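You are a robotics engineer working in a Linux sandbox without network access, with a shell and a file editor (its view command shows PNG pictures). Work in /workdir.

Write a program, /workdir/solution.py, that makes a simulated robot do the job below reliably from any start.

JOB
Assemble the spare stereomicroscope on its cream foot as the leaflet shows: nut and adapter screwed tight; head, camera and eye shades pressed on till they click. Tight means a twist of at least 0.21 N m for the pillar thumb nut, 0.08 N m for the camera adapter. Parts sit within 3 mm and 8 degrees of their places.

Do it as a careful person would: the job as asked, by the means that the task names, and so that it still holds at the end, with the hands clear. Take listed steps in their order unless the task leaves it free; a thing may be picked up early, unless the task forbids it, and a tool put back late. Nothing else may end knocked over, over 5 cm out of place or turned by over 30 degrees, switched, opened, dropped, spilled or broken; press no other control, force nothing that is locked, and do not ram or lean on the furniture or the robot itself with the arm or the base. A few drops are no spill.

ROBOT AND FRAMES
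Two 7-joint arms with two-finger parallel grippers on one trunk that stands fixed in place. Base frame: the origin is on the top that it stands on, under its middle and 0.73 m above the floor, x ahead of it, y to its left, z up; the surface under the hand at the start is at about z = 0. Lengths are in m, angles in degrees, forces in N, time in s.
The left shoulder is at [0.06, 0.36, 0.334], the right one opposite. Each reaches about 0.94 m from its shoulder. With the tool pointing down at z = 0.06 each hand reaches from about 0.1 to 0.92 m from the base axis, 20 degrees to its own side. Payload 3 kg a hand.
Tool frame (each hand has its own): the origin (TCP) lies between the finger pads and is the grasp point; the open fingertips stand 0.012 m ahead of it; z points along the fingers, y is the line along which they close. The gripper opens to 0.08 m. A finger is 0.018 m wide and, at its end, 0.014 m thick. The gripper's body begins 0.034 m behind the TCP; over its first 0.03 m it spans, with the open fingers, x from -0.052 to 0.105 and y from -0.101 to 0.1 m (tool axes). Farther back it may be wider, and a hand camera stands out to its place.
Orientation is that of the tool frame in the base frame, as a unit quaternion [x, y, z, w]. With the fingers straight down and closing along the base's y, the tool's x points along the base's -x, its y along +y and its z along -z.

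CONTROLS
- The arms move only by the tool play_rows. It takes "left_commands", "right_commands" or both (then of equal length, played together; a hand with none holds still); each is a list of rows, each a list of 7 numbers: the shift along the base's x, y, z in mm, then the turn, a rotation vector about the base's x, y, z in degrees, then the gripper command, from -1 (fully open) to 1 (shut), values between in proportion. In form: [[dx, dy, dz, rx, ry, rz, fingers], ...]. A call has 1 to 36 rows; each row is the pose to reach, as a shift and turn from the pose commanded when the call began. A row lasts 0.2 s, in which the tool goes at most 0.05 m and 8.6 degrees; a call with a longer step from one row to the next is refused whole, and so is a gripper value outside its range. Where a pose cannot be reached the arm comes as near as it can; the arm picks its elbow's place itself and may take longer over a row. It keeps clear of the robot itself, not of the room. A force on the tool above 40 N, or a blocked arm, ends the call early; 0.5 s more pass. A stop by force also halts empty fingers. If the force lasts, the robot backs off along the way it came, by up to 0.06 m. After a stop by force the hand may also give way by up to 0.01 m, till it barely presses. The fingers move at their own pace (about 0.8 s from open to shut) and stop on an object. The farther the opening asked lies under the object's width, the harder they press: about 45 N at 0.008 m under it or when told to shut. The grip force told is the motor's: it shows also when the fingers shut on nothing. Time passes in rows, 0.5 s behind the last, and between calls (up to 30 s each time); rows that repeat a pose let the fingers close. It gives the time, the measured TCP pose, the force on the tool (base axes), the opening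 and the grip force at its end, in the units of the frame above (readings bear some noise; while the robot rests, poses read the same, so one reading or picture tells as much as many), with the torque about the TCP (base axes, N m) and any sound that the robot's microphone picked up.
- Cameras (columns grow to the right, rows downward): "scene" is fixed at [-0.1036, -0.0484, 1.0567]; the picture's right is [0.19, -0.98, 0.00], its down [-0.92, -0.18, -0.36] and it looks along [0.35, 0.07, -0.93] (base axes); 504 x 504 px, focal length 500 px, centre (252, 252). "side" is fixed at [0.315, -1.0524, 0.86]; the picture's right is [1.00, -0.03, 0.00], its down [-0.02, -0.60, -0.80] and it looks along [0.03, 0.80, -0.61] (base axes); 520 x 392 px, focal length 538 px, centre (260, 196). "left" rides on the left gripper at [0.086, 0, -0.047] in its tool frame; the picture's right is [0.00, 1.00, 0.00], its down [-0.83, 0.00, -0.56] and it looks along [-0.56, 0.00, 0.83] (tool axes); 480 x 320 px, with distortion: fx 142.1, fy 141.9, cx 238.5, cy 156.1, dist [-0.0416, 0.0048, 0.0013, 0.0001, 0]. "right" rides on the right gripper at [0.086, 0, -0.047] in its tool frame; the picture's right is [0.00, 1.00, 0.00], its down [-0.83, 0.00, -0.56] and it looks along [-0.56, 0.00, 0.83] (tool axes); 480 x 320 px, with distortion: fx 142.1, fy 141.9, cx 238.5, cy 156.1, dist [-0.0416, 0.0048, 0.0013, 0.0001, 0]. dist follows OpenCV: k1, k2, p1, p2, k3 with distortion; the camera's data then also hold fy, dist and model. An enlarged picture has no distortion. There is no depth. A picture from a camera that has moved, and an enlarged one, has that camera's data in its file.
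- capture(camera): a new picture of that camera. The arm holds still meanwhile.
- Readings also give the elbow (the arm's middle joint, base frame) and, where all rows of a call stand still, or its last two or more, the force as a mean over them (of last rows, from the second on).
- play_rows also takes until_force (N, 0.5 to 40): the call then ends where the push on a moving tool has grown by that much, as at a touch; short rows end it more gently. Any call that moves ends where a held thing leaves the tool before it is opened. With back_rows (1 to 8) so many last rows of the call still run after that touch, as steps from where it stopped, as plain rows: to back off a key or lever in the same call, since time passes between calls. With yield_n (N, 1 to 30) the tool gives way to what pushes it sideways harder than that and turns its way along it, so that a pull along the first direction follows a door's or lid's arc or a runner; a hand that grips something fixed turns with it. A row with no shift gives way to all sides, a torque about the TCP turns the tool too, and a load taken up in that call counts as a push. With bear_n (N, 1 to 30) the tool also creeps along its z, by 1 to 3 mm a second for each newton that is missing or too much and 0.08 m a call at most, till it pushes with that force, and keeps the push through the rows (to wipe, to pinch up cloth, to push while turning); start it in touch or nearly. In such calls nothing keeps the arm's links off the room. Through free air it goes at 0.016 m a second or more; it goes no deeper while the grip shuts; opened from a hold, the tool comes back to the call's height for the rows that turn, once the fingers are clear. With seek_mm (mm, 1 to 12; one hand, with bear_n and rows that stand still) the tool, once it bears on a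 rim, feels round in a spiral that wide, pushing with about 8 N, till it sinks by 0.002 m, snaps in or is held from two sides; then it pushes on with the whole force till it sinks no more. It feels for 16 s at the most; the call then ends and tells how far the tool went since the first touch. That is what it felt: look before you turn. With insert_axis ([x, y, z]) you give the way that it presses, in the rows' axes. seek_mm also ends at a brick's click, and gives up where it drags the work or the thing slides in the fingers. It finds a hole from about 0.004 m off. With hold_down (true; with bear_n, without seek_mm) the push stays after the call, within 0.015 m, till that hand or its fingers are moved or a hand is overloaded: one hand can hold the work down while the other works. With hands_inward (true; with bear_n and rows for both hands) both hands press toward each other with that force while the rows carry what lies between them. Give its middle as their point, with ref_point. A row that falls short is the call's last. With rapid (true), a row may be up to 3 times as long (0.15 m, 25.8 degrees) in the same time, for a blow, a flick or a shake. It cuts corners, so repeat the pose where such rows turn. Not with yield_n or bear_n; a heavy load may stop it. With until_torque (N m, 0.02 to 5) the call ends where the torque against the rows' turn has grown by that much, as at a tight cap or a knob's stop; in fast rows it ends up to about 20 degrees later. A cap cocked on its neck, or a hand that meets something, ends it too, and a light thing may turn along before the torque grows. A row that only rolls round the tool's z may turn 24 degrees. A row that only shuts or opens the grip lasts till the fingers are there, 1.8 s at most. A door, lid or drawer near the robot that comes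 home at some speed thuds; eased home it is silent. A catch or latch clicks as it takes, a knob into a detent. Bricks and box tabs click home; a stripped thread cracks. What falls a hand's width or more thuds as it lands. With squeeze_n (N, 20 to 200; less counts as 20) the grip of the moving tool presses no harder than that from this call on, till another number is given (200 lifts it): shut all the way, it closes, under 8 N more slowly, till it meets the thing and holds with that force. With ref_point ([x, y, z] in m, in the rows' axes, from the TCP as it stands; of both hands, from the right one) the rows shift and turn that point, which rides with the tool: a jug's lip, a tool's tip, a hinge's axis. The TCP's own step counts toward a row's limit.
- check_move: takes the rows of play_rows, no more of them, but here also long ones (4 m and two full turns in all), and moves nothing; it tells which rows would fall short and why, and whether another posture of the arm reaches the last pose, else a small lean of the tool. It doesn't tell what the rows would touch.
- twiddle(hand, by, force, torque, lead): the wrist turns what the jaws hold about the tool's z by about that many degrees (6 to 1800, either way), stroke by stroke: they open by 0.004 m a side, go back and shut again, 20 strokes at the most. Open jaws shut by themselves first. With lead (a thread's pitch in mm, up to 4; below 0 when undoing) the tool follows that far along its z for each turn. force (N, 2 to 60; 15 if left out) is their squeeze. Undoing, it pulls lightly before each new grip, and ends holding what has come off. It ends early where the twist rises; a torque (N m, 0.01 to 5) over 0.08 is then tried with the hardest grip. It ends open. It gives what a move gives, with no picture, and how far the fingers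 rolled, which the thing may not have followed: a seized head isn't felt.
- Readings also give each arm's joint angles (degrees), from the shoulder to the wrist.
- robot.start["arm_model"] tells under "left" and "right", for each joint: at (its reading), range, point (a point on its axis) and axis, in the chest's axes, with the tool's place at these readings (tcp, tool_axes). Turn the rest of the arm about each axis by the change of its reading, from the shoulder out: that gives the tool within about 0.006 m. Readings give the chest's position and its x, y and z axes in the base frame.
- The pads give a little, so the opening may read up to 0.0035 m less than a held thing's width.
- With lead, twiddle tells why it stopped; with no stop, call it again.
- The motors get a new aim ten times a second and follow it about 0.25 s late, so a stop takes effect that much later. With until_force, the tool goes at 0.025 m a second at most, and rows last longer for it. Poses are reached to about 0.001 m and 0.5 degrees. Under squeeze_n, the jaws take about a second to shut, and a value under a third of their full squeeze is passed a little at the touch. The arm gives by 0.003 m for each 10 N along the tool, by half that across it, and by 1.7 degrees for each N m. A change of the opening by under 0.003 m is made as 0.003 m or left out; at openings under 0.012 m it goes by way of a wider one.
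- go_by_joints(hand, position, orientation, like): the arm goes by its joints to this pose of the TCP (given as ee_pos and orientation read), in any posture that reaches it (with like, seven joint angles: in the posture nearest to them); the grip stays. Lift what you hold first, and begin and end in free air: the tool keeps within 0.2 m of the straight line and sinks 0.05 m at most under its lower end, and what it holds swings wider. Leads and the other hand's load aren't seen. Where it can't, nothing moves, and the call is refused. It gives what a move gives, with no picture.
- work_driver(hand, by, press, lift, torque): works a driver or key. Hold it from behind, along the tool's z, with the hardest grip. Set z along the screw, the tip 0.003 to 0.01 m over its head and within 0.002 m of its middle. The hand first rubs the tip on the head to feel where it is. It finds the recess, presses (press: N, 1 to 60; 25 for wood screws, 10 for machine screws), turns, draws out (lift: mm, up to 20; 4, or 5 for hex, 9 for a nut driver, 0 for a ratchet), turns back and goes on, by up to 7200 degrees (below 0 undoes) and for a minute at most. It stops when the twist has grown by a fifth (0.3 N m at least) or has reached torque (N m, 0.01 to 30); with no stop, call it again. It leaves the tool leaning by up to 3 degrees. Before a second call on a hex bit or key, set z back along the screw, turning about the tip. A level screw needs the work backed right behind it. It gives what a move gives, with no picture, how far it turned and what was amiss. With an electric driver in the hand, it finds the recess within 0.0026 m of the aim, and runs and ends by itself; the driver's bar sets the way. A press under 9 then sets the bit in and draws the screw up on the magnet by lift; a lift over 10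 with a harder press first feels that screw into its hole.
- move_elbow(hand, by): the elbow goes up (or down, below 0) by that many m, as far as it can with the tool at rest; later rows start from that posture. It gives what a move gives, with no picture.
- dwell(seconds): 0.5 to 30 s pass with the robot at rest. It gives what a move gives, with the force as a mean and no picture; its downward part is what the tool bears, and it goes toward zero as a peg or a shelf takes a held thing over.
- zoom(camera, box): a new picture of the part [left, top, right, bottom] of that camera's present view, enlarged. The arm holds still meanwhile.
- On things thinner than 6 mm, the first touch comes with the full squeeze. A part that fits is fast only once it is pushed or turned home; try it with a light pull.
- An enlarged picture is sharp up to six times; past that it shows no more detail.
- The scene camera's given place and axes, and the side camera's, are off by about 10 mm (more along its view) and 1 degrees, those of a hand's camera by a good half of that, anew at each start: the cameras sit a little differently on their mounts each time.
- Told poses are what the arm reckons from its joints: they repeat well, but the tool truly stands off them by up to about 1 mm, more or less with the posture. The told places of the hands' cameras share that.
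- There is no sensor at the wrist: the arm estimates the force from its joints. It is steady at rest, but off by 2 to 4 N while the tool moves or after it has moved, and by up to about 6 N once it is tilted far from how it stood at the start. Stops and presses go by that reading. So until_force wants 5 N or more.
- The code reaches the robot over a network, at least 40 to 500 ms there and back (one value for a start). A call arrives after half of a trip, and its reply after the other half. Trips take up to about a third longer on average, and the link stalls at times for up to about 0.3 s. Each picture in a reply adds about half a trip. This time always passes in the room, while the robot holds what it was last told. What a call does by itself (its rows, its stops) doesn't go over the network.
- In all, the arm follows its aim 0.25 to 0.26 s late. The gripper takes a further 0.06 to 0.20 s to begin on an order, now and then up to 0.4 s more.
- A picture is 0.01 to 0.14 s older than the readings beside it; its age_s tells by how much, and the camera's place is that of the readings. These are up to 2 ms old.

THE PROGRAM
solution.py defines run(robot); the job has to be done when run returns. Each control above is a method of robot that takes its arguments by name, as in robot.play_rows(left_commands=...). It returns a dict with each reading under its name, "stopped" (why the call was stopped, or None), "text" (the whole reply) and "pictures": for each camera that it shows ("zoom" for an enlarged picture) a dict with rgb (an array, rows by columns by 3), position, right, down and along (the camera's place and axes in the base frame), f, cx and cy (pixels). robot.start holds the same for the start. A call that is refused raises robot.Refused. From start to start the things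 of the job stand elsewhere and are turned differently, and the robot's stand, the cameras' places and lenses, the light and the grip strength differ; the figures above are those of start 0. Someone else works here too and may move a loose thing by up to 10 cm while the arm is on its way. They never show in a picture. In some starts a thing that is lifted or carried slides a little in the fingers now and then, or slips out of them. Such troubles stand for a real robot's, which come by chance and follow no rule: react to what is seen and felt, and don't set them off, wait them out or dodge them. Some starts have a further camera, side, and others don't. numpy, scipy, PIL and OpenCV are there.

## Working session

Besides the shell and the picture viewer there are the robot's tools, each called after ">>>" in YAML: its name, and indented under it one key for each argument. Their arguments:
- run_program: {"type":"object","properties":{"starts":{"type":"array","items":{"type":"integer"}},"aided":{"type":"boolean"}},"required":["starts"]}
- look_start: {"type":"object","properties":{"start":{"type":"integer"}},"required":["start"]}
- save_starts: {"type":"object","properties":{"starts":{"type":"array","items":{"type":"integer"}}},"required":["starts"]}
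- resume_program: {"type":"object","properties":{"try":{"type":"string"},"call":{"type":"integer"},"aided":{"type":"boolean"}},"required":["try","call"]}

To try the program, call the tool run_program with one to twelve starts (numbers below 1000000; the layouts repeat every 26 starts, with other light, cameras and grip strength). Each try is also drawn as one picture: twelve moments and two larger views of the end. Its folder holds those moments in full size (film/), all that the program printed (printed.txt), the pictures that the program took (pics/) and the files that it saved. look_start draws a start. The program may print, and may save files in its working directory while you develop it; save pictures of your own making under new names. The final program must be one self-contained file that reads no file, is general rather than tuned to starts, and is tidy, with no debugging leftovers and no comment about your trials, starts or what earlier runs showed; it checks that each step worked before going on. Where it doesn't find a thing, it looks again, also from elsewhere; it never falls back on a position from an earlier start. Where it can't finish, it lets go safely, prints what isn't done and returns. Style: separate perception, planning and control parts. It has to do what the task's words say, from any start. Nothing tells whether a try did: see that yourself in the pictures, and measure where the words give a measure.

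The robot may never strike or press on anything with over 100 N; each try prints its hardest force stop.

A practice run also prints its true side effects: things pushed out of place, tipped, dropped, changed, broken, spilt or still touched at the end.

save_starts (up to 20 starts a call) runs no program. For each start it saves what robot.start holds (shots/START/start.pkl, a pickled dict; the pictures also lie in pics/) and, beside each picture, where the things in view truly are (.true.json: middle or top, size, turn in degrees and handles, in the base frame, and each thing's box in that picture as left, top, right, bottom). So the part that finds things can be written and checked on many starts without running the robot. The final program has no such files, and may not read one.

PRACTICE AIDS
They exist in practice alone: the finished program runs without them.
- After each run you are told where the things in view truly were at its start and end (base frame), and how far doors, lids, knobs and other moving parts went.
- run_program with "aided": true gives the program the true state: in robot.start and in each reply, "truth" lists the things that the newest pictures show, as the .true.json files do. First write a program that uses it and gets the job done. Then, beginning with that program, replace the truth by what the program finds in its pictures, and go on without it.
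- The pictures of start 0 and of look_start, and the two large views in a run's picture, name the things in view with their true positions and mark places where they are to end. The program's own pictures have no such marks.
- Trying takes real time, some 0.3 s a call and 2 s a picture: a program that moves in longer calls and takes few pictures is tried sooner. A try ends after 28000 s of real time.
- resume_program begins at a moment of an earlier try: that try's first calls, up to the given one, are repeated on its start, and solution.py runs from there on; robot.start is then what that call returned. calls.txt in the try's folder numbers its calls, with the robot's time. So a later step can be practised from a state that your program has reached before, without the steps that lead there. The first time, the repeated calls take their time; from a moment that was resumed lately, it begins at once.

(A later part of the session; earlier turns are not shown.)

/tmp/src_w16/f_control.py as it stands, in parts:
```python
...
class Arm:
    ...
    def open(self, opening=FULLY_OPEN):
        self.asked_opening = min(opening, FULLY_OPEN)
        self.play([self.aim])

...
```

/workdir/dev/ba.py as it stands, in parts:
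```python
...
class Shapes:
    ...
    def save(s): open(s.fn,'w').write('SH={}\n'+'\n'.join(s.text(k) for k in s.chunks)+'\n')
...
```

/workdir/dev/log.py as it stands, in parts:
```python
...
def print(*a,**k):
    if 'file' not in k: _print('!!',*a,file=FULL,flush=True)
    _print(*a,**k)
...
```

View /workdir/runs/080_start37/film.png

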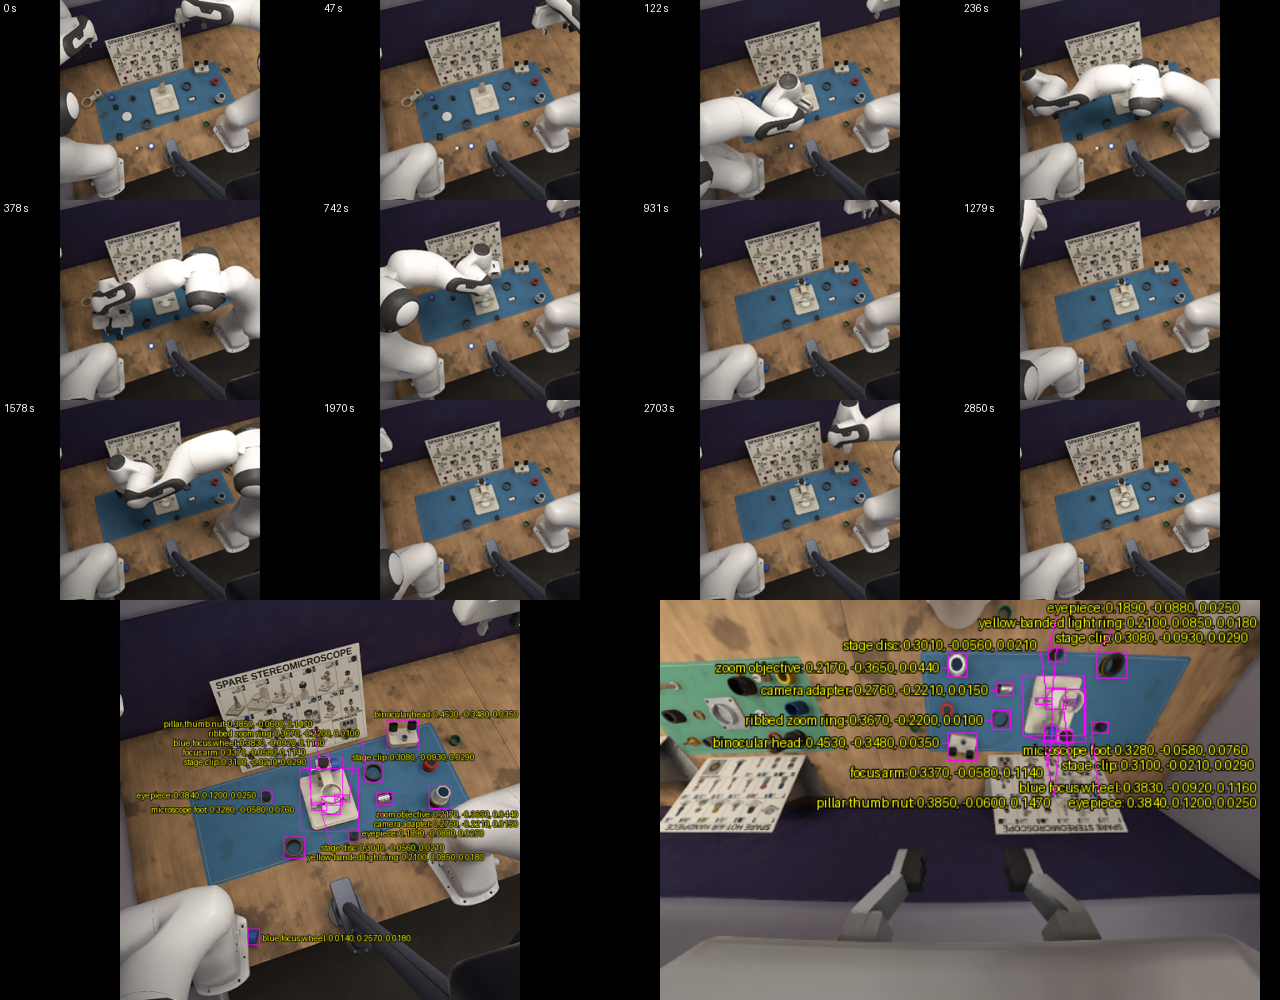

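```bash
cd /workdir && cat src/g_bench.py
```

```text
# ======================================================================================
# Planning: what is on the bench, and how a part gets from one place to another
# ======================================================================================

@dataclass(eq=False)
class Part:
    kind: Kind
    pose: np.ndarray

    @property
    def centre(self):
        return transform(self.pose, self.kind.centre)

    @property
    def solids(self):
        return placed(self.kind.solids, self.pose)

    @property
    def toppled(self):
        return abs(self.pose[2, 2] - self.kind.usual_rest[2, 2]) > 0.05

    def overlaps(self, other):
        """Whether the two parts' ground plans cut each other by more than a little."""
        plans = [cv2.convexHull(np.float32(transform(p.pose, p.kind.hull)[:, :2] / MM)) for p in (self, other)]
        return cv2.intersectConvexConvex(*plans)[0] > 0.15 * min(map(cv2.contourArea, plans))

    @property
    def blocks(self):
        return [block_round(solid) for solid in self.solids if solid.top - solid.bottom > 0.5 * MM]


def joined(parts, frame=np.eye(4)):
    """Several parts taken as one."""
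    solids = placed([solid for part in parts for solid in part.solids], inverse(frame))
    return Part(Kind("assembly", solids, period=360), frame)


@dataclass
class Bench:
    room: list = field(default_factory=list)        # walls, and what has not been looked at
    fixtures: list = field(default_factory=lambda: [Part(STAND, np.eye(4))])
    fitted: list = field(default_factory=list)      # the foot, and the parts on it in the leaflet's order
    loose: list = field(default_factory=list)
    perched: Part = None                            # a part that sits on its parent but is not home yet
    head_turn: float = 0.0                          # how far the head is turned from its place

    @property
    def foot(self):
        return self.fitted[0]

    def parts(self, *without):
        return [part for part in self.fixtures + self.fitted + self.loose + [self.perched] if part not in (*without, None)]

    def blocks(self, *without):
        return self.room + [block for part in self.parts(*without) for block in part.blocks]

    def find(self, kind, which=0):
        return [part for part in self.fitted if part.kind is kind][which]

    def parent(self, step):
        return self.find(step.parent, step.which)

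    def seat(self, step):
        return self.parent(step).pose @ step.seat

    def level(self, kind):
        """How many loose fits lie between the foot and a part on it."""
        return 0 if kind is FOOT else 1 + self.level(next(step.parent for step in LEAFLET if step.kind is kind))

    def floor_under(self, point):
        """The spot under a point, on the foot's top or else on the table."""
        over_foot = (np.abs(transform(inverse(self.foot.pose), point)[:2]) < FOOT_SIZE[:2]).all()
        return np.append(point[:2], FOOT_SIZE[2] if over_foot else 0.0)

    def inside_another(self, part):
        others = Obstacles([block for other in self.parts(part) for block in other.blocks])
        return others.clearance(transform(part.pose, part.kind.mass_centre)[None], 0) < -4 * MM

    def forget(self, part):
        self.loose = [other for other in self.loose if other is not part]
        self.perched = None if part is self.perched else self.perched

    def move_from(self, part, change):
        """Moves a fitted part, and all that were put on after it."""
        for later in filter(None, self.fitted[self.fitted.index(part):] + [self.perched]):
            later.pose = change @ later.pose

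    def reseat(self):
        """Puts the fitted parts where they belong on the foot."""
        for part, step in zip(self.fitted[1:], LEAFLET):
            part.pose = self.seat(step) @ turn(z=self.head_turn if step.kind is HEAD else 0)


@dataclass
class Dock:
    """A place where a part is taken or left: its pose, the turns that make no difference, and the straight way out."""
    pose: np.ndarray
    turns: list
    way: np.ndarray
    length: float
    gape: float             # how much wider than the part the fingers are there
    depth: float = 0.0      # how near to the pose the hand goes
    hull: np.ndarray = None     # points on a part that may as well be drawn out along the fingers
    fall: np.ndarray = None     # how a part that is left on the table settles, in its own frame

    @cached_property
    def poses(self):
        return self.pose @ np.array(self.turns)

    def opening(self, grip):
        return min(grip.width + self.gape, FULLY_OPEN)

    def over_table(self, grip):
        """For each of the turns, whether a hand with this grip comes from above and stays off the table."""
        tools, balls = along(self.poses @ grip.tool, self.way, self.depth), hand_balls(self.opening(grip))
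        lowest = (tools[:, 2, :3] @ balls[:, :3].T + tools[:, 2, 3:] - balls[:, 3]).min(axis=1)
        return (tools[:, 2, 2] < 0.3) & (lowest > MM)

    def ways(self, tool, obstacles):
        """The ways out for a tool pose, each with its cost."""
        if abs(tool[:3, 1] @ self.way) < 0.3:
            yield 0.0, self.way
        if self.hull is not None and -0.98 < tool[2, 2] < -0.4:
            swept = self.hull - np.linspace(0.01, self.length, 8)[:, None, None] * tool[:3, 2]
            if obstacles.clearance(swept, 0.0).min() > 4 * MM:
                yield 1.0, -tool[:3, 2]


def table_dock(part):
    kind, turns = part.kind, part.kind.turns()
    if kind.reversible and part.toppled:
        turns += [choice @ shift(z=2 * kind.centre[2]) @ turn(y=180) for choice in turns]
    return Dock(part.pose, turns, UP, 0.1, 14 * MM, hull=transform(part.pose, kind.outline))


def seat_dock(step, seat):
    return Dock(seat, step.kind.turns(), seat[:3, 2], step.entry * MM + 0.06, 10 * MM,
                step.stop * MM if step.action == "slide" else 0.0)


@dataclass
class Approach:
    """How one arm comes to a dock with a certain grip."""
    cost: float
    dock: Dock
    turn: np.ndarray        # the one chosen of the dock's turns
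    way: np.ndarray
    posture: np.ndarray     # at the far end of the way
    inner: np.ndarray       # and at the dock

    @property
    def landing(self):
        """Where a part that is left on the table comes to rest."""
        return self.dock.pose @ self.turn @ self.dock.fall


@dataclass
class Transfer:
    cost: float
    hand: str
    grip: Grip
    pick: Approach
    place: Approach


def best_approach(planner, grip, dock):
    """The least awkward way to bring a grip to a dock, or None."""
    balls = hand_balls(dock.opening(grip))
    body, fingers = balls[:len(HAND_BALLS)], balls[len(HAND_BALLS):]
    tools, possible = dock.poses @ grip.tool, dock.over_table(grip)
    if possible.any():
        possible[possible] = planner.hand_clearance(along(tools[possible], dock.way, dock.depth), balls) > 0.2 * MM
    options = []
    for choice, tool in itertools.compress(zip(dock.turns, tools), possible):
        for cost, way in dock.ways(tool, planner.obstacles):
            path = [along(tool, way, length) for length in np.linspace(dock.length, dock.depth, 7)]
            body_room = planner.hand_clearance(path, body).min()
            finger_room = planner.hand_clearance(path[:-1] + [along(path[-1], way, 5 * MM)], fingers).min()
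            if body_room > 3 * MM and finger_room > 1.5 * MM:
                cost += 4 * shortfall(body_room, 0.025) + 3 * shortfall(finger_room, 0.008)
                options.append((cost, choice, way, path))
    best = None
    for crowding, choice, way, path in sorted(options, key=lambda option: option[0]):
        if best and crowding > best.cost - 0.5:
            break
        strain, postures = planner.best_run(path)
        if crowding + strain < (best.cost if best else np.inf) and (
                strain < 3 or Router(planner, PARKED, postures[0], balls).promising()):
            best = Approach(crowding + strain, dock, choice, way, postures[0], postures[-1])
    return best


def seat_costs(planners, step, seat):
    """The costs of the ways to bring a step's part to its seat."""
    for grip, planner in itertools.product(step.kind.grips, planners.values()):
        approach = best_approach(planner, grip, seat_dock(step, seat))
        if approach:
            yield approach.cost + grip.cost


def best_turning(planner, step, part):
    """The best approach to screw a part down, if the hand has room to turn all round; else None."""
    grip, dock = SCREWING_GRIPS[step.kind], seat_dock(step, part.pose)
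    sweep = [part.pose @ choice @ mm(z=-step.stop) @ grip.tool for choice in dock.turns]
    return best_approach(planner, grip, dock) if planner.hand_clearance(sweep, HAND_BALLS).min() > 3 * MM else None


def steadying_options(planners, head):
    """The ways to take the head from its side: cost, hand, grip and approach."""
    for (hand, planner), grip in itertools.product(planners.items(), STEADYING_GRIPS):
        approach = best_approach(planner, grip, Dock(head.pose, [np.eye(4)], -(head.pose @ grip.tool)[:3, 2], 0.05, 0.02))
        if approach:
            yield approach.cost + grip.cost, hand, grip, approach


def best_transfer(planners, choices, source, targets, penalty):
    """The hand and the grip that best suit the source and one of the targets; or None. The targets differ only in
    place and are listed by preference. `penalty` rates a hand and a grip by past trouble."""
    found = []
    choices = [grip for grip in choices if all(dock.over_table(grip).any() for dock in (source, *targets[:1]))]
    for cost, hand, grip in sorted(((grip.cost + penalty(hand, grip), hand, grip) for grip in choices for hand in planners),
                                   key=lambda option: option[0]):
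        if len(found) > 20 or any(cost > transfer.cost - 1 for transfer in found):
            break
        pick = best_approach(planners[hand], grip, source)
        place = pick and next(filter(None, (best_approach(planners[hand], grip, target) for target in targets)), None)
        if place:
            found.append(Transfer(cost + pick.cost + place.cost, hand, grip, pick, place))
    return min(found, key=lambda transfer: transfer.cost, default=None)


def pinch(points, tool):
    """What the pads meet of a part's points: the middle, the width, and how many mm the contacts are from the
    pads' edges. None if the contacts do not face each other."""
    x, y, z = transform(inverse(tool), points).T
    inset = np.minimum(9 * MM - np.abs(x), 11 * MM - np.abs(z - MM))
    if not (inset > 2 * MM).any():
        return None
    low, high = y[inset > -3 * MM].min(), y[inset > -3 * MM].max()
    contacts = [(inset > 2 * MM) & (np.abs(y - side) < 1.2 * MM) for side in (low, high)]
    if not all(contact.any() for contact in contacts) or np.hypot(*(
            along[contacts[0]].mean() - along[contacts[1]].mean() for along in (x, z))) > 4 * MM:
        return None
    return (low + high) / 2, high - low, min(inset[contact].max() for contact in contacts) / MM


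def grip_bodies(kind):
    """What a part can be held by: a frame whose y is a way to close the fingers on it, and its points."""
    if not kind.period:
        return [(shift(*kind.centre) @ face, np.vstack([kind.skin[0], kind.hull])) for face in (np.eye(4), turn(x=90))]
    faces = [turn(z=angle) for angle in range(0, int(kind.period), 90)] + [turn(x=90), turn(x=-90)]
    return [(block_round(solid).pose @ face, np.vstack([solid.skin(2 * MM), solid.corners()]))
            for solid in kind.solids if solid.top - solid.bottom > 0.014 for face in faces]


@cache
def spare_grips(kind):
    """Grips from all round a part, some of them with the fingertips only, for one that does not stand as it should."""
    itself, found = Obstacles(Part(kind, np.eye(4)).blocks), []
    for (frame, points), pitch in itertools.product(grip_bodies(kind), range(-180, 180, 10)):
        for back, aside in itertools.product(range(0, 36, 5), (0, -6, 6, -12, 12, -24, 24, -34, 34)):
            tool = frame @ turn(y=pitch) @ mm(aside, 0, back) @ FINGERS_DOWN
            middle, width, inset = pinch(points, tool) or (0, 0, 0)
            tool, width = tool @ shift(y=middle), round(width, 4)
            if 0.012 < width < 0.064 and all(itself.clearance(carried(tool, balls), balls[:, 3]) > room for balls, room in (
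                    (hand_balls(width + 14 * MM), 2.5 * MM), (hand_balls(width + 4 * MM), MM))):
                found.append(Grip(tool, width, 11 - min(inset, 7) + np.linalg.norm(tool[:3, 3] - kind.mass_centre) / 0.012))
    return found


def free_spots(bench):
    """Places on the table that both hands reach, the roomiest first and well apart."""
    spots = np.array([(x, y, 0.04) for x in np.arange(0.2, 0.56, 0.02) for y in np.arange(-0.4, 0.41, 0.02)
                      if np.hypot(x - 0.06, abs(y) - 0.36) > 0.25])
    room = Obstacles(bench.blocks()).clearance(spots[:, None], 0.06) - 0.1 * np.abs(spots[:, 1]) ** 2
    chosen = []
    for spot in spots[np.argsort(-room)][:np.count_nonzero(room > 0)]:
        if all(np.linalg.norm(spot[:2] - other) > 0.12 for other in chosen):
            chosen.append(tuple(spot[:2]))
    return chosen[:6]


def spot_docks(spots, kind, rest):
    """For each way to leave a part so that it settles in a rest, the docks at these spots."""
    for twin in kind.turns(180) if rest[2, 2] < 0.9 else [np.eye(4)]:
        for pose in kind.leanings(rest @ twin):
            turns = [inverse(pose) @ turn(z=angle) @ pose for angle in range(0, 360, 15)]
            yield [Dock(shift(*spot) @ pose, turns, UP, 0.1, 14 * MM, fall=inverse(pose) @ rest @ twin) for spot in spots]


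@dataclass
class Shove:
    """How shut fingers push a part over the table."""
    hand: str
    approach: Approach      # down behind the part
    path: list              # the tool's poses from there on
    change: np.ndarray      # how the part should move


SHOVE_LENGTH, SWIVEL = 0.07, 20.0
WORK_ZONE = ((0.338, -0.15), (0.39, 0.2))       # where the foot's middle lets the hands get at all the seats
SHOVING_GRIPS = [Grip(mm(z=4 + abs(pitch) / 6) @ turn(y=pitch) @ mm(z=12) @ FINGERS_DOWN, 0.0, 0.0)
                 for pitch in (0, 20, -20, 40)]


def best_push(planners, planners_without, contact, way, change):
    """The best shove at a point of a part's side, along `way` at first, that moves the part by `change`; or None."""
    headings, found = np.array([turn(z=angle) for angle in range(0, 360, 30)]), []
    for room, grip, hand in itertools.product((0.015, 0.024), SHOVING_GRIPS, planners):
        start, planner = shift(*contact - room * way), planners_without[hand]
        touching = shift(*contact - 0.01 * way) @ headings @ grip.tool
        paths = [[blend(start @ choice @ grip.tool, change @ tool, share) for share in np.linspace(0, 1, 7)]
                 for choice, tool in zip(headings, touching)]
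        free = ((planner.hand_clearance(paths, hand_balls(0.0)).min(axis=1) > 2 * MM)
                & (planners[hand].hand_clearance(touching, HAND_BALLS) > 2 * MM))
        dock = Dock(start, list(headings[free]), UP, 0.1, 0.0, hull=start[None, :3, 3] + 0.01 * UP)
        approach = free.any() and best_approach(planners[hand], grip, dock)
        if approach:
            path = next(path for path, choice in zip(paths, headings) if np.allclose(choice, approach.turn))
            runs, (count,) = planner.foresee(approach.inner[None], path)
            cost = approach.cost + planner.strain(runs)[0]
            if count == len(path) and cost < np.inf:
                found.append((cost, Shove(hand, approach, path, change)))
    return min(found, key=lambda option: option[0], default=(0, None))[1]


def shoving_ways(bench, part):
    """The free directions in which a shove takes a part toward more room, the best first."""
    others, spots = Obstacles(bench.blocks(part)), np.array(free_spots(bench) or [(0.3, 0)])
    hull = transform(part.pose, part.kind.outline)

    def promise(move):
        place = part.centre + move
        return others.clearance((place + 0.05 * UP)[None], 0.1) - np.linalg.norm(spots - place[:2], axis=1).min() / 2

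    ways = [way for way in (turn(z=angle)[:3, 0] for angle in range(0, 360, 20))
            if promise(SHOVE_LENGTH * way) > promise(0) + 0.005
            and others.clearance(hull + np.linspace(0.01, SHOVE_LENGTH + 0.01, 8)[:, None, None] * way, 0.0).min() > MM]
    return sorted(ways, key=lambda way: -promise(SHOVE_LENGTH * way))


def best_shove(planners, planners_without, bench, part):
    """A shove for a part that lies where no hand can take it, or None."""
    middle, hull = transform(part.pose, part.kind.mass_centre) * (1, 1, 0), transform(part.pose, part.kind.hull)
    shoves = (best_push(planners, planners_without, middle + ((hull - middle) @ way).min() * way, way,
                        shift(*SHOVE_LENGTH * way)) for way in shoving_ways(bench, part))
    return next(filter(None, shoves), None)


def misplacement(foot):
    """How many mm a pose of the foot lies outside the work zone. Each degree by which the axles do not point to the
    left and the right counts as two."""
    outside = np.linalg.norm(foot[:2, 3] - np.clip(foot[:2, 3], *WORK_ZONE))
    return np.hypot(outside / MM, 2 * wrap(90 - heading(foot), 180))


def foot_pushes(foot):
    """Pushes at the foot's sides: the point, the direction and how the foot moves. Pushed in the middle of a side it
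    slides; pushed at a side's end it turns about a point near its far end."""
    angle = np.clip(wrap(90 - heading(foot), 180), -SWIVEL, SWIVEL)
    for side, (depth, width) in zip(range(0, 360, 90), 2 * [(72, 56), (87, 42)]):
        frame = foot @ turn(z=side)
        way, pivot = -frame[:3, 0], frame @ mm(y=-90 * np.sign(angle))
        yield (frame @ mm(depth, width * np.sign(angle)))[:3, 3], way, pivot @ turn(z=angle) @ inverse(pivot)
        for length in (0.025, 0.045):
            yield (frame @ mm(depth))[:3, 3], way, shift(*length * way)


def room_beside(parts, foot, change):
    """How near the foot comes to some parts when it is pushed, even if it goes a little too far."""
    poses = np.array([blend(foot.pose, change @ foot.pose, share) for share in (0.4, 0.8, 1, 1.2)])
    obstacles = Obstacles([block for part in parts for block in part.blocks])
    return obstacles.clearance(carried(poses, foot.kind.hull[::2]), 0.0).min()


def best_foot_shove(planners, planners_without, bench, home):
    """The shove that best sets the foot right without straying far from `home`, or None."""
    foot, others, options = joined(bench.fitted, bench.foot.pose), bench.parts(*bench.fitted), []
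    for contact, way, change in foot_pushes(foot.pose):
        goal = change @ foot.pose
        if misplacement(goal) < misplacement(foot.pose) - 6 and room_beside(others, foot, change) > 0.01:
            options.append((misplacement(goal) + 0.3 * gap(goal, home) / MM, contact, way, change))
    shoves = (best_push(planners, planners_without, *push) for _, *push in sorted(options, key=lambda option: option[0]))
    return next(filter(None, shoves), None)
```

```bash
cd /workdir && cat src/e_planning.py
```

```text
# ======================================================================================
# Planning: clearances, postures and routes
# ======================================================================================

@dataclass
class Block:
    """An obstacle: a rectangle of half sides `core`, grown by `radius`, +-`half` high in its pose."""
    pose: np.ndarray
    core: tuple
    radius: float
    half: float


def post(x, y, radius, bottom, top):
    return Block(shift(x, y, (bottom + top) / 2), (0, 0), radius, (top - bottom) / 2)


def block_round(solid):
    half = (solid.top - solid.bottom) / 2
    return Block(solid.at @ shift(z=solid.bottom + half), solid.core, solid.radius, half)


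def box(low, high, frame=np.eye(4)):
    half = np.subtract(high, low) / 2
    return Block(frame @ shift(*np.add(low, half)), half[:2], 0.0, half[2])


class Obstacles:
    FAR = 0.06

    def __init__(self, blocks):
        self.inverses = np.array([inverse(b.pose) for b in blocks])
        self.centres = np.array([b.pose[:3, 3] for b in blocks])
        self.sizes = np.array([[*b.core, b.radius, b.half] for b in blocks])
        self.bounds = np.hypot(np.hypot(*self.sizes.T[:2]) + self.sizes[:, 2], self.sizes[:, 3])

    def clearance(self, centres, radii):
        """The least gap, up to FAR, between the blocks and each set of balls (last axes: ball, xyz)."""
        points = centres.reshape(-1, 3)
        radii = np.broadcast_to(radii, centres.shape[:-1]).ravel()
        squares = (points ** 2).sum(1)[:, None] - 2 * points @ self.centres.T + (self.centres ** 2).sum(1)
        ball, block = np.nonzero(squares < (self.bounds + radii.max() + self.FAR) ** 2)
        local = np.abs(np.einsum("nij,nj->ni", self.inverses[block, :3, :3], points[ball])
                       + self.inverses[block, :3, 3])
        sizes = self.sizes[block]
        outside = local[:, :2] - sizes[:, :2]
        across = np.hypot(*np.maximum(outside, 0).T) + np.minimum(outside.max(1), 0) - sizes[:, 2]
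        along = local[:, 2] - sizes[:, 3]
        gaps = (np.hypot(np.maximum(across, 0), np.maximum(along, 0))
                + np.minimum(np.maximum(across, along), 0) - radii[ball])
        least = np.full(len(points), self.FAR)
        np.minimum.at(least, ball, gaps)
        return least.reshape(centres.shape[:-1]).min(axis=-1)


# The room round the arms' bases that the robot keeps its grippers' bodies, their cameras and their fingers out of.
BERTHS = Obstacles([replace(block_round(solid), radius=solid.radius + 0.024) for solid in ARM_BASES])
CAMERA_BERTHS = Obstacles([post(0.06, y, 0.091, 0, 0.15) for y in (-0.36, 0.36)])
FINGER_BERTHS = Obstacles([post(0.058, y, 0.106, 0.029, 0.4) for y in (-0.36, 0.36)])
SHOULDER_BERTH = 0.02       # what it keeps besides between one arm and the other's shoulder

# Balls that cover the right arm's links (the left arm is its mirror image): link, centre in its frame, radius.
LINK_BALLS = np.array([
    (0, 0, 0, -0.14, 0.06), (0, 0, 0, -0.07, 0.065), (0, 0, 0.075, 0, 0.062), (0, 0, -0.075, 0, 0.062),
    (1, 0, -0.07, 0, 0.068), (1, 0, -0.13, 0, 0.06), (1, 0, -0.19, 0, 0.058),
    (2, 0, 0, -0.07, 0.06), (2, 0.04, 0, -0.03, 0.065), (3, 0, 0, 0.058, 0.062), (3, 0, 0, -0.058, 0.062),
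    (3, -0.05, 0.035, 0, 0.064), (3, -0.0825, 0.08, 0, 0.06), (3, -0.0825, 0.14, 0, 0.06),
    (4, 0, 0.015, -0.19, 0.06), (4, 0, 0.06, -0.14, 0.045), (4, 0, 0.08, -0.08, 0.045), (4, 0, 0.075, 0, 0.06),
    (5, 0, 0, 0, 0.06), (5, 0.045, 0, 0, 0.058), (5, 0.088, 0.045, 0, 0.052), (5, 0.088, -0.02, 0, 0.052),
    (6, 0, 0, 0.075, 0.055)])
LINK_OF_BALL, LINK_RADII = LINK_BALLS[:, 0].astype(int), LINK_BALLS[:, 4]

# Balls that cover the gripper's body and its camera: centre in the tool frame, radius.
HAND_BALLS = np.array(
    [(x, y, -0.052, 0.018) for x in (-0.008, 0.008) for y in np.linspace(-0.086, 0.086, 13)]
    + [(0, y, -0.09, 0.036) for y in np.linspace(-0.07, 0.07, 5)]
    + [(-0.038, y, z, 0.018) for y in (-0.015, 0.015) for z in (-0.055, -0.08)]
    + [(0.089, 0, -0.057, 0.023), (0.058, 0, -0.08, 0.016), (0, 0, -0.125, 0.046)])
CAMERA_BALLS = np.array([(0.102, y, -0.066, 0.023) for y in (-0.01, 0.01)])     # as the robot reckons with it


@cache
def hand_balls(opening):
    """The balls of the gripper with its fingers at this opening."""
    finger = np.array([(x, y, z, 0.004) for x in (-0.0055, 0.0055) for y in (0.004, 0.0105) for z in (0.008, -0.003)]
                      + [(x, 0.001, 0.011, 0.001) for x in (-0.008, 0.008)]
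                      + [(0, 0.016, -0.014, 0.009), (0, 0.023, -0.026, 0.01)])
    finger[:, 1] += opening / 2
    return np.vstack([HAND_BALLS, finger, finger * (1, -1, 1, 1)])


def link_centres(frames, side):
    local = LINK_BALLS[:, 1:4].copy()
    local[LINK_OF_BALL == 4, 1] *= side
    links = np.take(frames, LINK_OF_BALL, axis=-3)
    return np.einsum("...bij,bj->...bi", links[..., :3, :3], local) + links[..., :3, 3]


def arm_solids(kinematics, posture):
    """Solids round an arm's links."""
    centres = link_centres(kinematics.frames(posture), kinematics.side)
    return [rod("robot", radius / MM, -radius / MM, radius / MM, at=shift(*centre))
            for centre, radius in zip(centres, LINK_RADII)]


def carried(tools, balls):
    """The centres of balls that ride with the tool, for any array of tool poses."""
    return balls[:, :3] @ np.swapaxes(tools[..., :3, :3], -1, -2) + tools[..., None, :3, 3]


def arm_balls(kinematics, posture, opening):
    """The balls of a whole arm with its gripper, in the base frame."""
    frames, gripper = kinematics.frames(posture), hand_balls(opening)
    centres = np.vstack([link_centres(frames, kinematics.side), carried(frames[-1], gripper)])
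    return np.column_stack([centres, np.append(LINK_RADII, gripper[:, 3])])


def fine_path(poses, step=0.025, swing=10.0):
    path = [poses[0]]
    for start, end in zip(poses, poses[1:]):
        count = int(max(gap(start, end) / step, np.linalg.norm(rotation_between(start, end)) / swing)) + 1
        path += [blend(start, end, (index + 1) / count) for index in range(count)]
    return path


def thinned(poses, step=0.035, swing=7.0):
    """Keeps of a dense path, without its first pose, as few poses as the length of a row allows."""
    kept = [poses[0]]
    for pose, following in zip(poses[1:], poses[2:]):
        if gap(kept[-1], following) > step or np.linalg.norm(rotation_between(kept[-1], following)) > swing:
            kept.append(pose)
    return kept[1:] + [poses[-1]]


def shortfall(value, comfortable):
    """0 where a margin is comfortable, rising to 1 where none is left."""
    return np.clip(1 - value / comfortable, 0, 1) ** 2


PARKED = np.array([0.0, -45.0, 0.0, 120.0, 0.0, 105.0, 0.0])
RAISED = np.array([0.0, -15.0, 0.0, 120.0, 0.0, 75.0, 0.0])


def raised(posture, share):
    """A posture that keeps the arm's and the hand's headings but is partly lifted into free air."""
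    high = RAISED.copy()
    high[0], high[6] = posture[0] + posture[2], posture[6]
    return posture + share * (high - posture)


class Planner:
    """Plans for one arm among obstacles that stand still. It foresees the postures that rows lead to."""

    def __init__(self, kinematics, blocks):
        self.kinematics = kinematics
        self.obstacles = Obstacles(blocks)

    def arm_clearance(self, postures):
        """The least gap of the links to the room, and of the wrist and hand to the arm itself."""
        frames = self.kinematics.frames(postures)
        centres = link_centres(frames, self.kinematics.side)
        moving, outer, inner = LINK_OF_BALL > 1, LINK_OF_BALL > 4, LINK_OF_BALL < 2
        room = self.obstacles.clearance(centres[:, moving], LINK_RADII[moving])
        table = (centres[:, moving, 2] - LINK_RADII[moving]).min(axis=1)
        far = np.concatenate([centres[:, outer], carried(frames[:, -1], HAND_BALLS)], axis=1)
        apart = np.linalg.norm(far[:, :, None] - centres[:, None, inner], axis=-1)
        itself = apart - np.append(LINK_RADII[outer], HAND_BALLS[:, 3])[:, None] - LINK_RADII[inner]
        return np.minimum(np.minimum(room, table), itself.min(axis=(1, 2)) - 0.015)

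    def hand_clearance(self, tools, balls):
        """The least gap of the gripper to the obstacles; below 0 too where it would meet the table."""
        tools = np.asarray(tools)
        centres = carried(tools, balls)
        table = (centres[..., 2] - balls[:, 3]).min(axis=-1) - MM
        room, bulky = self.obstacles.clearance(centres, balls[:, 3]), balls[:, 3] > 0.015
        radii = balls[:, 3] + 11 * MM * (bulky & (balls[:, 0] < 0.05))
        for berths, which in ((BERTHS, bulky), (FINGER_BERTHS, ~bulky)):
            if which.any():
                room = np.minimum(room, berths.clearance(centres[..., which, :], radii[which]))
        if bulky.any():
            room = np.minimum(room, CAMERA_BERTHS.clearance(carried(tools, CAMERA_BALLS), CAMERA_BALLS[:, 3]))
        return np.where(table < 0, table, room)

    def foresee(self, postures, path):
        """The run of postures along a path of tool poses from each posture, and how far the joints can follow it."""
        runs, counts = np.repeat(postures[:, None], len(path), axis=1), np.zeros(len(postures), int)
        for index, pose in enumerate(path):
            moved, reached = self.kinematics.track(postures, pose)
            counts += ((counts == index) & reached & (np.abs(moved - postures).max(axis=1) < 25)
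                       & (self.kinematics.slack(moved) > 1))
            if counts.max() <= index:
                break
            postures = runs[:, index] = np.where(counts[:, None] > index, moved, postures)
        return runs, counts

    def strain(self, runs):
        """How awkward each run of postures is: near a joint's end, an obstacle or full stretch. Infinite if unsafe."""
        slack = self.kinematics.slack(runs).min(axis=1)
        room = self.arm_clearance(runs.reshape(-1, 7)).reshape(len(runs), -1).min(axis=1)
        strain = 4 * shortfall(slack, 16) + 5 * shortfall(room, 0.05) + 3 * shortfall(runs[..., 3].min(axis=1) - 25, 40)
        return np.where((slack > 2.5) & (room > 0.005), strain, np.inf)

    def best_run(self, path):
        """The cost of the least awkward run of postures along a path of tool poses, and that run."""
        postures = self.kinematics.postures(path[0], 2.0)
        postures = postures[self.kinematics.slack(postures) > 2.5]
        if not len(postures):
            return np.inf, None
        elbows = self.kinematics.frames(postures)[:, 3, 2, 3]
        oddness = 20 * (elbows.max() - elbows) + ((postures[:, 2::2] / (70, 130, 200)) ** 2).sum(axis=1)
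        chosen = []
        for index in np.argsort(oddness)[:np.count_nonzero(oddness < 8)]:
            if len(chosen) < 10 and (np.abs(postures[chosen] - postures[index]).max(axis=1) > 15).all():
                chosen.append(index)
        if not chosen:
            return np.inf, None
        runs, counts = self.foresee(postures[chosen], path)
        costs = np.where(counts == len(path), self.strain(runs) + oddness[chosen], np.inf)
        return float(costs.min()), runs[costs.argmin()]


def leg(start, end):
    """The postures on the straight way from one posture to another, without the first."""
    return np.linspace(start, end, int(np.abs(end - start).max() / 2.5) + 2)[1:]


class Router:
    """Finds a way through free air from one posture to the pose of another. Gaps may be small only near its ends."""
    MARGIN, DRIFT = 0.025, 20.0
    random = np.random.default_rng(0)

    def __init__(self, planner, start, goal, balls):
        self.planner, self.kinematics, self.balls = planner, planner.kinematics, balls
        self.ends = np.array([start, goal])
        tools = self.kinematics.tool(self.ends)
        self.marks = carried(tools, balls[::8])
        self.hand_gaps, self.arm_gaps = self.hand_gap(tools) - 0.002, planner.arm_clearance(self.ends) - 0.01

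    def hand_gap(self, tools):
        table = (carried(tools, self.balls)[..., 2] - self.balls[:, 3]).min(axis=-1)
        return np.minimum(self.planner.hand_clearance(tools, self.balls), table)

    def free(self, postures, leeway=0.0):
        tools = self.kinematics.tool(postures)
        away = np.abs(carried(tools, self.balls[::8])[:, None] - self.marks).max(axis=(2, 3))
        hand, arm = (np.minimum((gaps + 0.1 * away).min(axis=1), self.MARGIN) for gaps in (self.hand_gaps, self.arm_gaps))
        return ((self.hand_gap(tools) > hand - leeway / 4)
                & (self.planner.arm_clearance(postures) > arm - leeway * (arm > 0.02)))

    def sample(self):
        posture = raised(self.ends[0] + self.random.random() * (self.ends[1] - self.ends[0]), self.random.random())
        posture += self.random.normal(0, 1, 7) * (20, 18, 3, 18, 15, 22, 40)
        return np.clip(posture, self.kinematics.low + 8, self.kinematics.high - 8)

    def grow(self, tree, target):
        """Lengthens the nearest branch of a tree toward a posture. Tells whether it got there."""
        branch = min(tree, key=lambda branch: (np.abs(branch[-1] - target) * (3, 3, 3, 3, 1, 2, 1)).sum())
        postures = leg(branch[-1], target)
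        count = np.append(self.free(postures), False).argmin()
        tree += [branch + [postures[index]] for index in range((count - 1) % 8, count, 8)]
        return count == len(postures)

    def seedling(self, posture):
        """A tree whose branches lead straight away from a posture: up, ahead, outward, and back along the fingers."""
        tool, tree = self.kinematics.tool(posture), [[posture]]
        for way in np.array([UP, (1, 0, 1), (1, 0, 0), (1, -self.kinematics.side, 0), -tool[:3, 2]]):
            path = [along(tool, unit(way), length) for length in np.arange(0.02, 0.25, 0.02)]
            (run,), (count,) = self.planner.foresee(posture[None], path)
            count = min(count, np.append(self.free(run), False).argmin())
            tree += [[posture, *run[:end]] for end in range(count, 0, -4)]
        return tree

    def explore(self, attempts=250):
        """Corner postures of a free way, found by growing a tree from each end; None if the trees do not meet."""
        trees = [self.seedling(posture) for posture in self.ends]
        for attempt in range(attempts):
            one, other = trees[attempt % 2], trees[1 - attempt % 2]
            self.grow(one, self.sample())
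            if self.grow(other, one[-1][-1]):
                return trees[0][-1] + trees[1][-1][::-1]
        return None

    def promising(self):
        """A quick guess at whether there is a way."""
        return max(map(len, self.seedling(self.ends[1]))) > 5 or bool(self.explore(60))

    def shortened(self, corners):
        kept = [0]
        while kept[-1] < len(corners) - 1:
            kept.append(next((index for index in range(len(corners) - 1, kept[-1] + 1, -1)
                              if self.free(leg(corners[kept[-1]], corners[index])).all()), kept[-1] + 1))
        return [corners[index] for index in kept]

    def candidates(self):
        start, goal = self.ends
        for first, last in ((0, 0), (0.3, 0.3), (0, 0.5), (0.5, 0), (0.6, 0.6), (1, 1)):
            yield [start, raised(start, first), raised(goal, last), goal]
        for corners in filter(None, (self.explore() for _ in range(5))):
            yield self.shortened(corners)

    def stages(self, postures):
        """Cuts a way where rows would let the elbow drift off it. Each stage is its tool poses and its last posture."""
        stages = []
        while len(postures) > 1 and len(stages) < 12:
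            tools = self.kinematics.tool(postures)
            (foreseen,), (count,) = self.planner.foresee(postures[:1], tools[1:])
            if not count:
                return None
            foreseen = foreseen[:count]
            close = np.abs(foreseen - postures[1:count + 1]).max(axis=1) < self.DRIFT
            count = max(np.append(close & self.free(foreseen, 0.008), False).argmin(), 1)
            stages.append((thinned(tools[:count + 1]), postures[count]))
            postures = postures[count:]
        return stages if len(postures) == 1 else None

    def way(self):
        """The stages of a free way, or None."""
        for corners in self.candidates():
            postures = np.vstack([corners[0], *map(leg, corners, corners[1:])])
            stages = self.free(postures).all() and self.stages(postures)
            if stages:
                return stages
        return None
```

```bash
cd /workdir && python3 -c "
from PIL import Image
im=Image.open('runs/080_start37/film/11_2850s.png'); print(im.size)
w,h=im.size
im.crop((int(w*.1),int(h*.65),int(w*.7),h)).resize((1100,int(1100*.35/.6*h/w)),Image.LANCZOS).save('m.png')"
```

```text
(640, 400)
```

View /workdir/m.png

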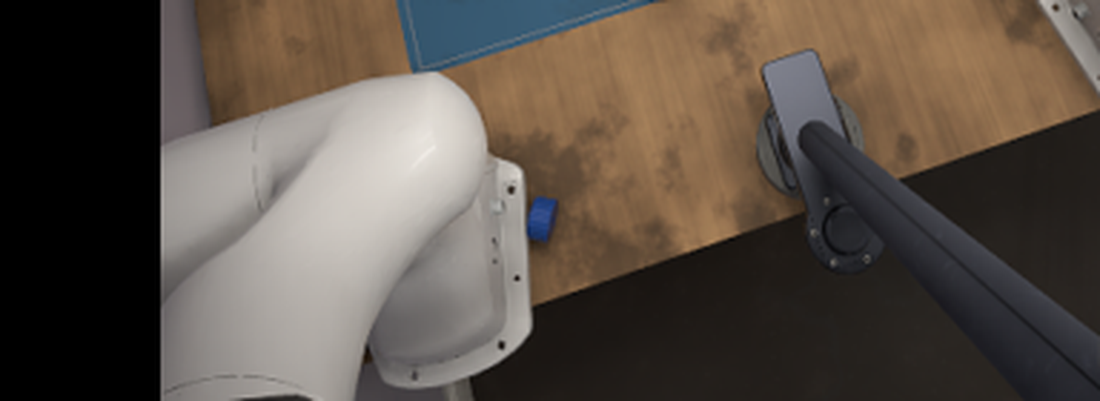

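```bash
cd /workdir && ls dev | tr '\n' ' '; sed -n 1,60p dev/mkres.py | cut -c1-200; grep -n "ARM_BASES\|^STAND" -A3 src/b_xkit.py; grep -n "^WHEEL" -A4 src/b_xkit.py; cat src/i_mover.py
```

```text
addlay.py ba.pkl ba.py base0.py base1.py cache.py cor0.pkl cover.py d.sh drop.py drop2.py ed.py emb.py emb_out.py exam.py exp.py exp1.py exp_collect.py exp_probe.py exp_survey.py exp_under.py few.py find_all.sh fs.py job1.py layouts.pkl lib.py loads.pkl loads.py log.py mc.py mc_base.py mkres.py mock.py only_survey.py pic.py posmap.py prb.py prep.py probe.py probe_data.pkl rect.py res.pkl res.py s.sh shapes.txt shapes0.py show.py shv.py sim.py sim_all.sh st.py stand.py sv.py swv.py t.py t_dbg.py t_easel.py t_exam.py t_find.py t_guard.py t_h.py t_kin.py t_ld.py t_load.py t_match.py t_merit.py t_mount.py t_mv.py t_null.py t_probe.py t_probe2.py t_probe3.py t_rests.py t_room.py t_route.py t_spare.py t_x.py t_y.py vis.py why.py yawmap.py import pickle,glob
def mk(run,start,step,**kw):
    d=f'/workdir/runs/{run:03d}_start{start}'; S=pickle.load(open(d+'/state.pkl','rb')); L=pickle.load(open(d+'/log.pkl','rb'))
    if kw.get('loose')=='end': kw['loose']=S['loose']
    pickle.dump(dict(start=pickle.load(open(f'/workdir/shots/{start}/start.pkl','rb')),state=S,wood=L[-1]['wood'],step=step,**kw),open('/workdir/dev/res.pkl','wb'))
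111:ARM_BASES = [solid.moved(mm(60, side * 360)) for side in (1, -1) for solid in (
112-    rod("cream", 10, 0, 20, core=(74, 85), at=mm(-70)), rod("cream", 72, 0, 60, core=(40, 0), at=mm(-40)),
113-    rod("cream", 64, 60, 140, core=(20, 0), at=mm(-20)), rod("cream", 57, 140, 330))]
114:STAND = Kind("robot's stand", [rod("black", 49, 0, 88), rod("black", 1, 87, 110, core=(96, 27), at=mm(-22)),
115:                               rod("black", 26, 0, 900, at=mm(-14, 0, 108) @ turn(y=-9)), *ARM_BASES])
116-EASEL = Kind("leaflet", [
117-    rod("cream", 1, -4, 0, core=(149, 210), at=mm(z=4) @ turn(y=-61) @ mm(150)),
118-    rod("metal", 1, 0, 3, core=(94, 210), at=mm(95))], period=360)
144:WHEEL = Kind("focus wheel", [
145-    Solid("blue", (0, 4.2), (4.2, 0), (17.9, 0), (18.7, 0.8), (18.7, 18.5), (17.2, 20), (0, 20)),
146-    rod("metal", 9, 20, 20.2)],
147-    grips(37, (18,), (45, 30, 15, 0, -15)))
148-LIGHT = Kind("light ring", [
# ======================================================================================
# Control: taking the arms through the room
# ======================================================================================

@dataclass
class Load:
    part: Part
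    grip: Grip
    as_gripped: np.ndarray  # the part's pose in the tool frame when it was taken
    in_tool: np.ndarray     # and when it was last seen
    place: Approach         # where it is to go
    failures: int = 0


def other_hand(hand):
    return HANDS[1 - HANDS.index(hand)]


class Mover:
    """Routes one arm at a time through free air. The other one is parked first, unless it is steadying the work."""

    def __init__(self, link, bench):
        self.link, self.bench = link, bench
        self.arms = {hand: Arm(link, hand) for hand in HANDS}
        self.loads = dict.fromkeys(HANDS)
        self.exits = dict.fromkeys(HANDS)       # for a hand in a dock, the pose from which it went in
        self.steadying = None

    def lift_hands(self):
        for arm in self.arms.values():
            arm.move(shift(-0.04, 0, 0.14) @ arm.aim)

    def room_taken(self):
        """The lowest and the highest corner of a ground plan that holds both arms as they stand, with a margin."""
        balls = np.vstack([arm_balls(arm.kinematics, arm.posture, arm.opening) for arm in self.arms.values()])
        places, radii = balls[:, :2], balls[:, 3:] + Router.MARGIN
        return (places - radii).min(axis=0), (places + radii).max(axis=0)

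    def planner(self, hand, *without, other_posture=None):
        """A planner for one arm. Unless told otherwise, the other one is taken to be parked if it need not stay."""
        other = self.arms[other_hand(hand)]
        if other_posture is None:
            other_posture = other.posture if other.hand == self.steadying else PARKED
        balls = arm_balls(other.kinematics, other_posture, other.opening)
        balls[np.flatnonzero(LINK_OF_BALL == 0), 3] += SHOULDER_BERTH
        posts = [post(x, y, r, z - r, z + r) for x, y, z, r in balls]
        return Planner(self.arms[hand].kinematics, self.bench.blocks(*without) + posts)

    def planners(self, *without):
        return {hand: self.planner(hand, *without) for hand in HANDS if hand != self.steadying}

    def without_loose_parts(self):
        """A mover to plan with, on a copy of the bench that is cleared of its loose parts."""
        mover = copy.copy(self)
        mover.bench = replace(self.bench, fitted=list(self.bench.fitted), loose=[], perched=None)
        return mover

    def balls(self, hand):
        arm, load = self.arms[hand], self.loads[hand]
        balls = hand_balls(max(arm.opening, arm.asked_opening))
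        if load is None:
            return balls
        hull = transform(load.in_tool, load.part.kind.outline)
        return np.vstack([balls, np.column_stack([hull, np.full(len(hull), 3 * MM)])])

    def route(self, hand, posture):
        """Takes an arm to a posture. Tells whether there was a free way."""
        arm = self.arms[hand]
        planner = self.planner(hand, other_posture=self.arms[other_hand(hand)].posture)
        stages = Router(planner, arm.posture, posture, self.balls(hand)).way()
        for path, end in stages or ():
            arm.follow(path)
            arm.take_posture(end)
        return bool(stages)

    def park(self, hand):
        arm = self.arms[hand]
        if gap(arm.pose, arm.kinematics.tool(PARKED)) > 0.03 and not self.route(hand, PARKED):
            raise Trouble(f"the {hand} arm has no free way to its parking place")

    def make_room(self, hand):
        if other_hand(hand) != self.steadying:
            self.park(other_hand(hand))

    def arrive(self, hand, approach):
        """Takes a hand to the far end of a dock."""
        self.make_room(hand)
        if not self.route(hand, approach.posture):
            raise Trouble(f"the {hand} arm has no free way")
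        self.exits[hand] = self.arms[hand].aim

    def withdraw(self, hand):
        """Takes a hand straight out of its dock, slowly at first and without turning it."""
        arm, exit = self.arms[hand], self.exits[hand]
        if exit is not None:
            end = arm.aim.copy()
            end[:3, 3] = exit[:3, 3]
            near = blend(arm.aim, end, min(0.03 / max(gap(arm.aim, end), 1e-6), 1))
            arm.follow(fine_path([arm.aim, near], 0.008)[1:] + fine_path([near, end])[1:])
            self.exits[hand] = None

    def visit(self, hand, poses):
        """Goes to the least awkward of some tool poses in free air, without swinging the arm round to the back.
        Tells whether one could be reached."""
        self.make_room(hand)
        planner, now, options = self.planner(hand), self.arms[hand].posture, []
        for pose in poses:
            if planner.hand_clearance(pose, self.balls(hand)) > 0.025:
                cost, postures = planner.best_run([pose])
                if cost < 6 and abs(postures[0][0]) < 115:
                    options.append((cost + np.abs(postures[0] - now).max() / 200, postures[0]))
        return any(self.route(hand, posture) for _, posture in sorted(options, key=lambda o: o[0])[:3])
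```

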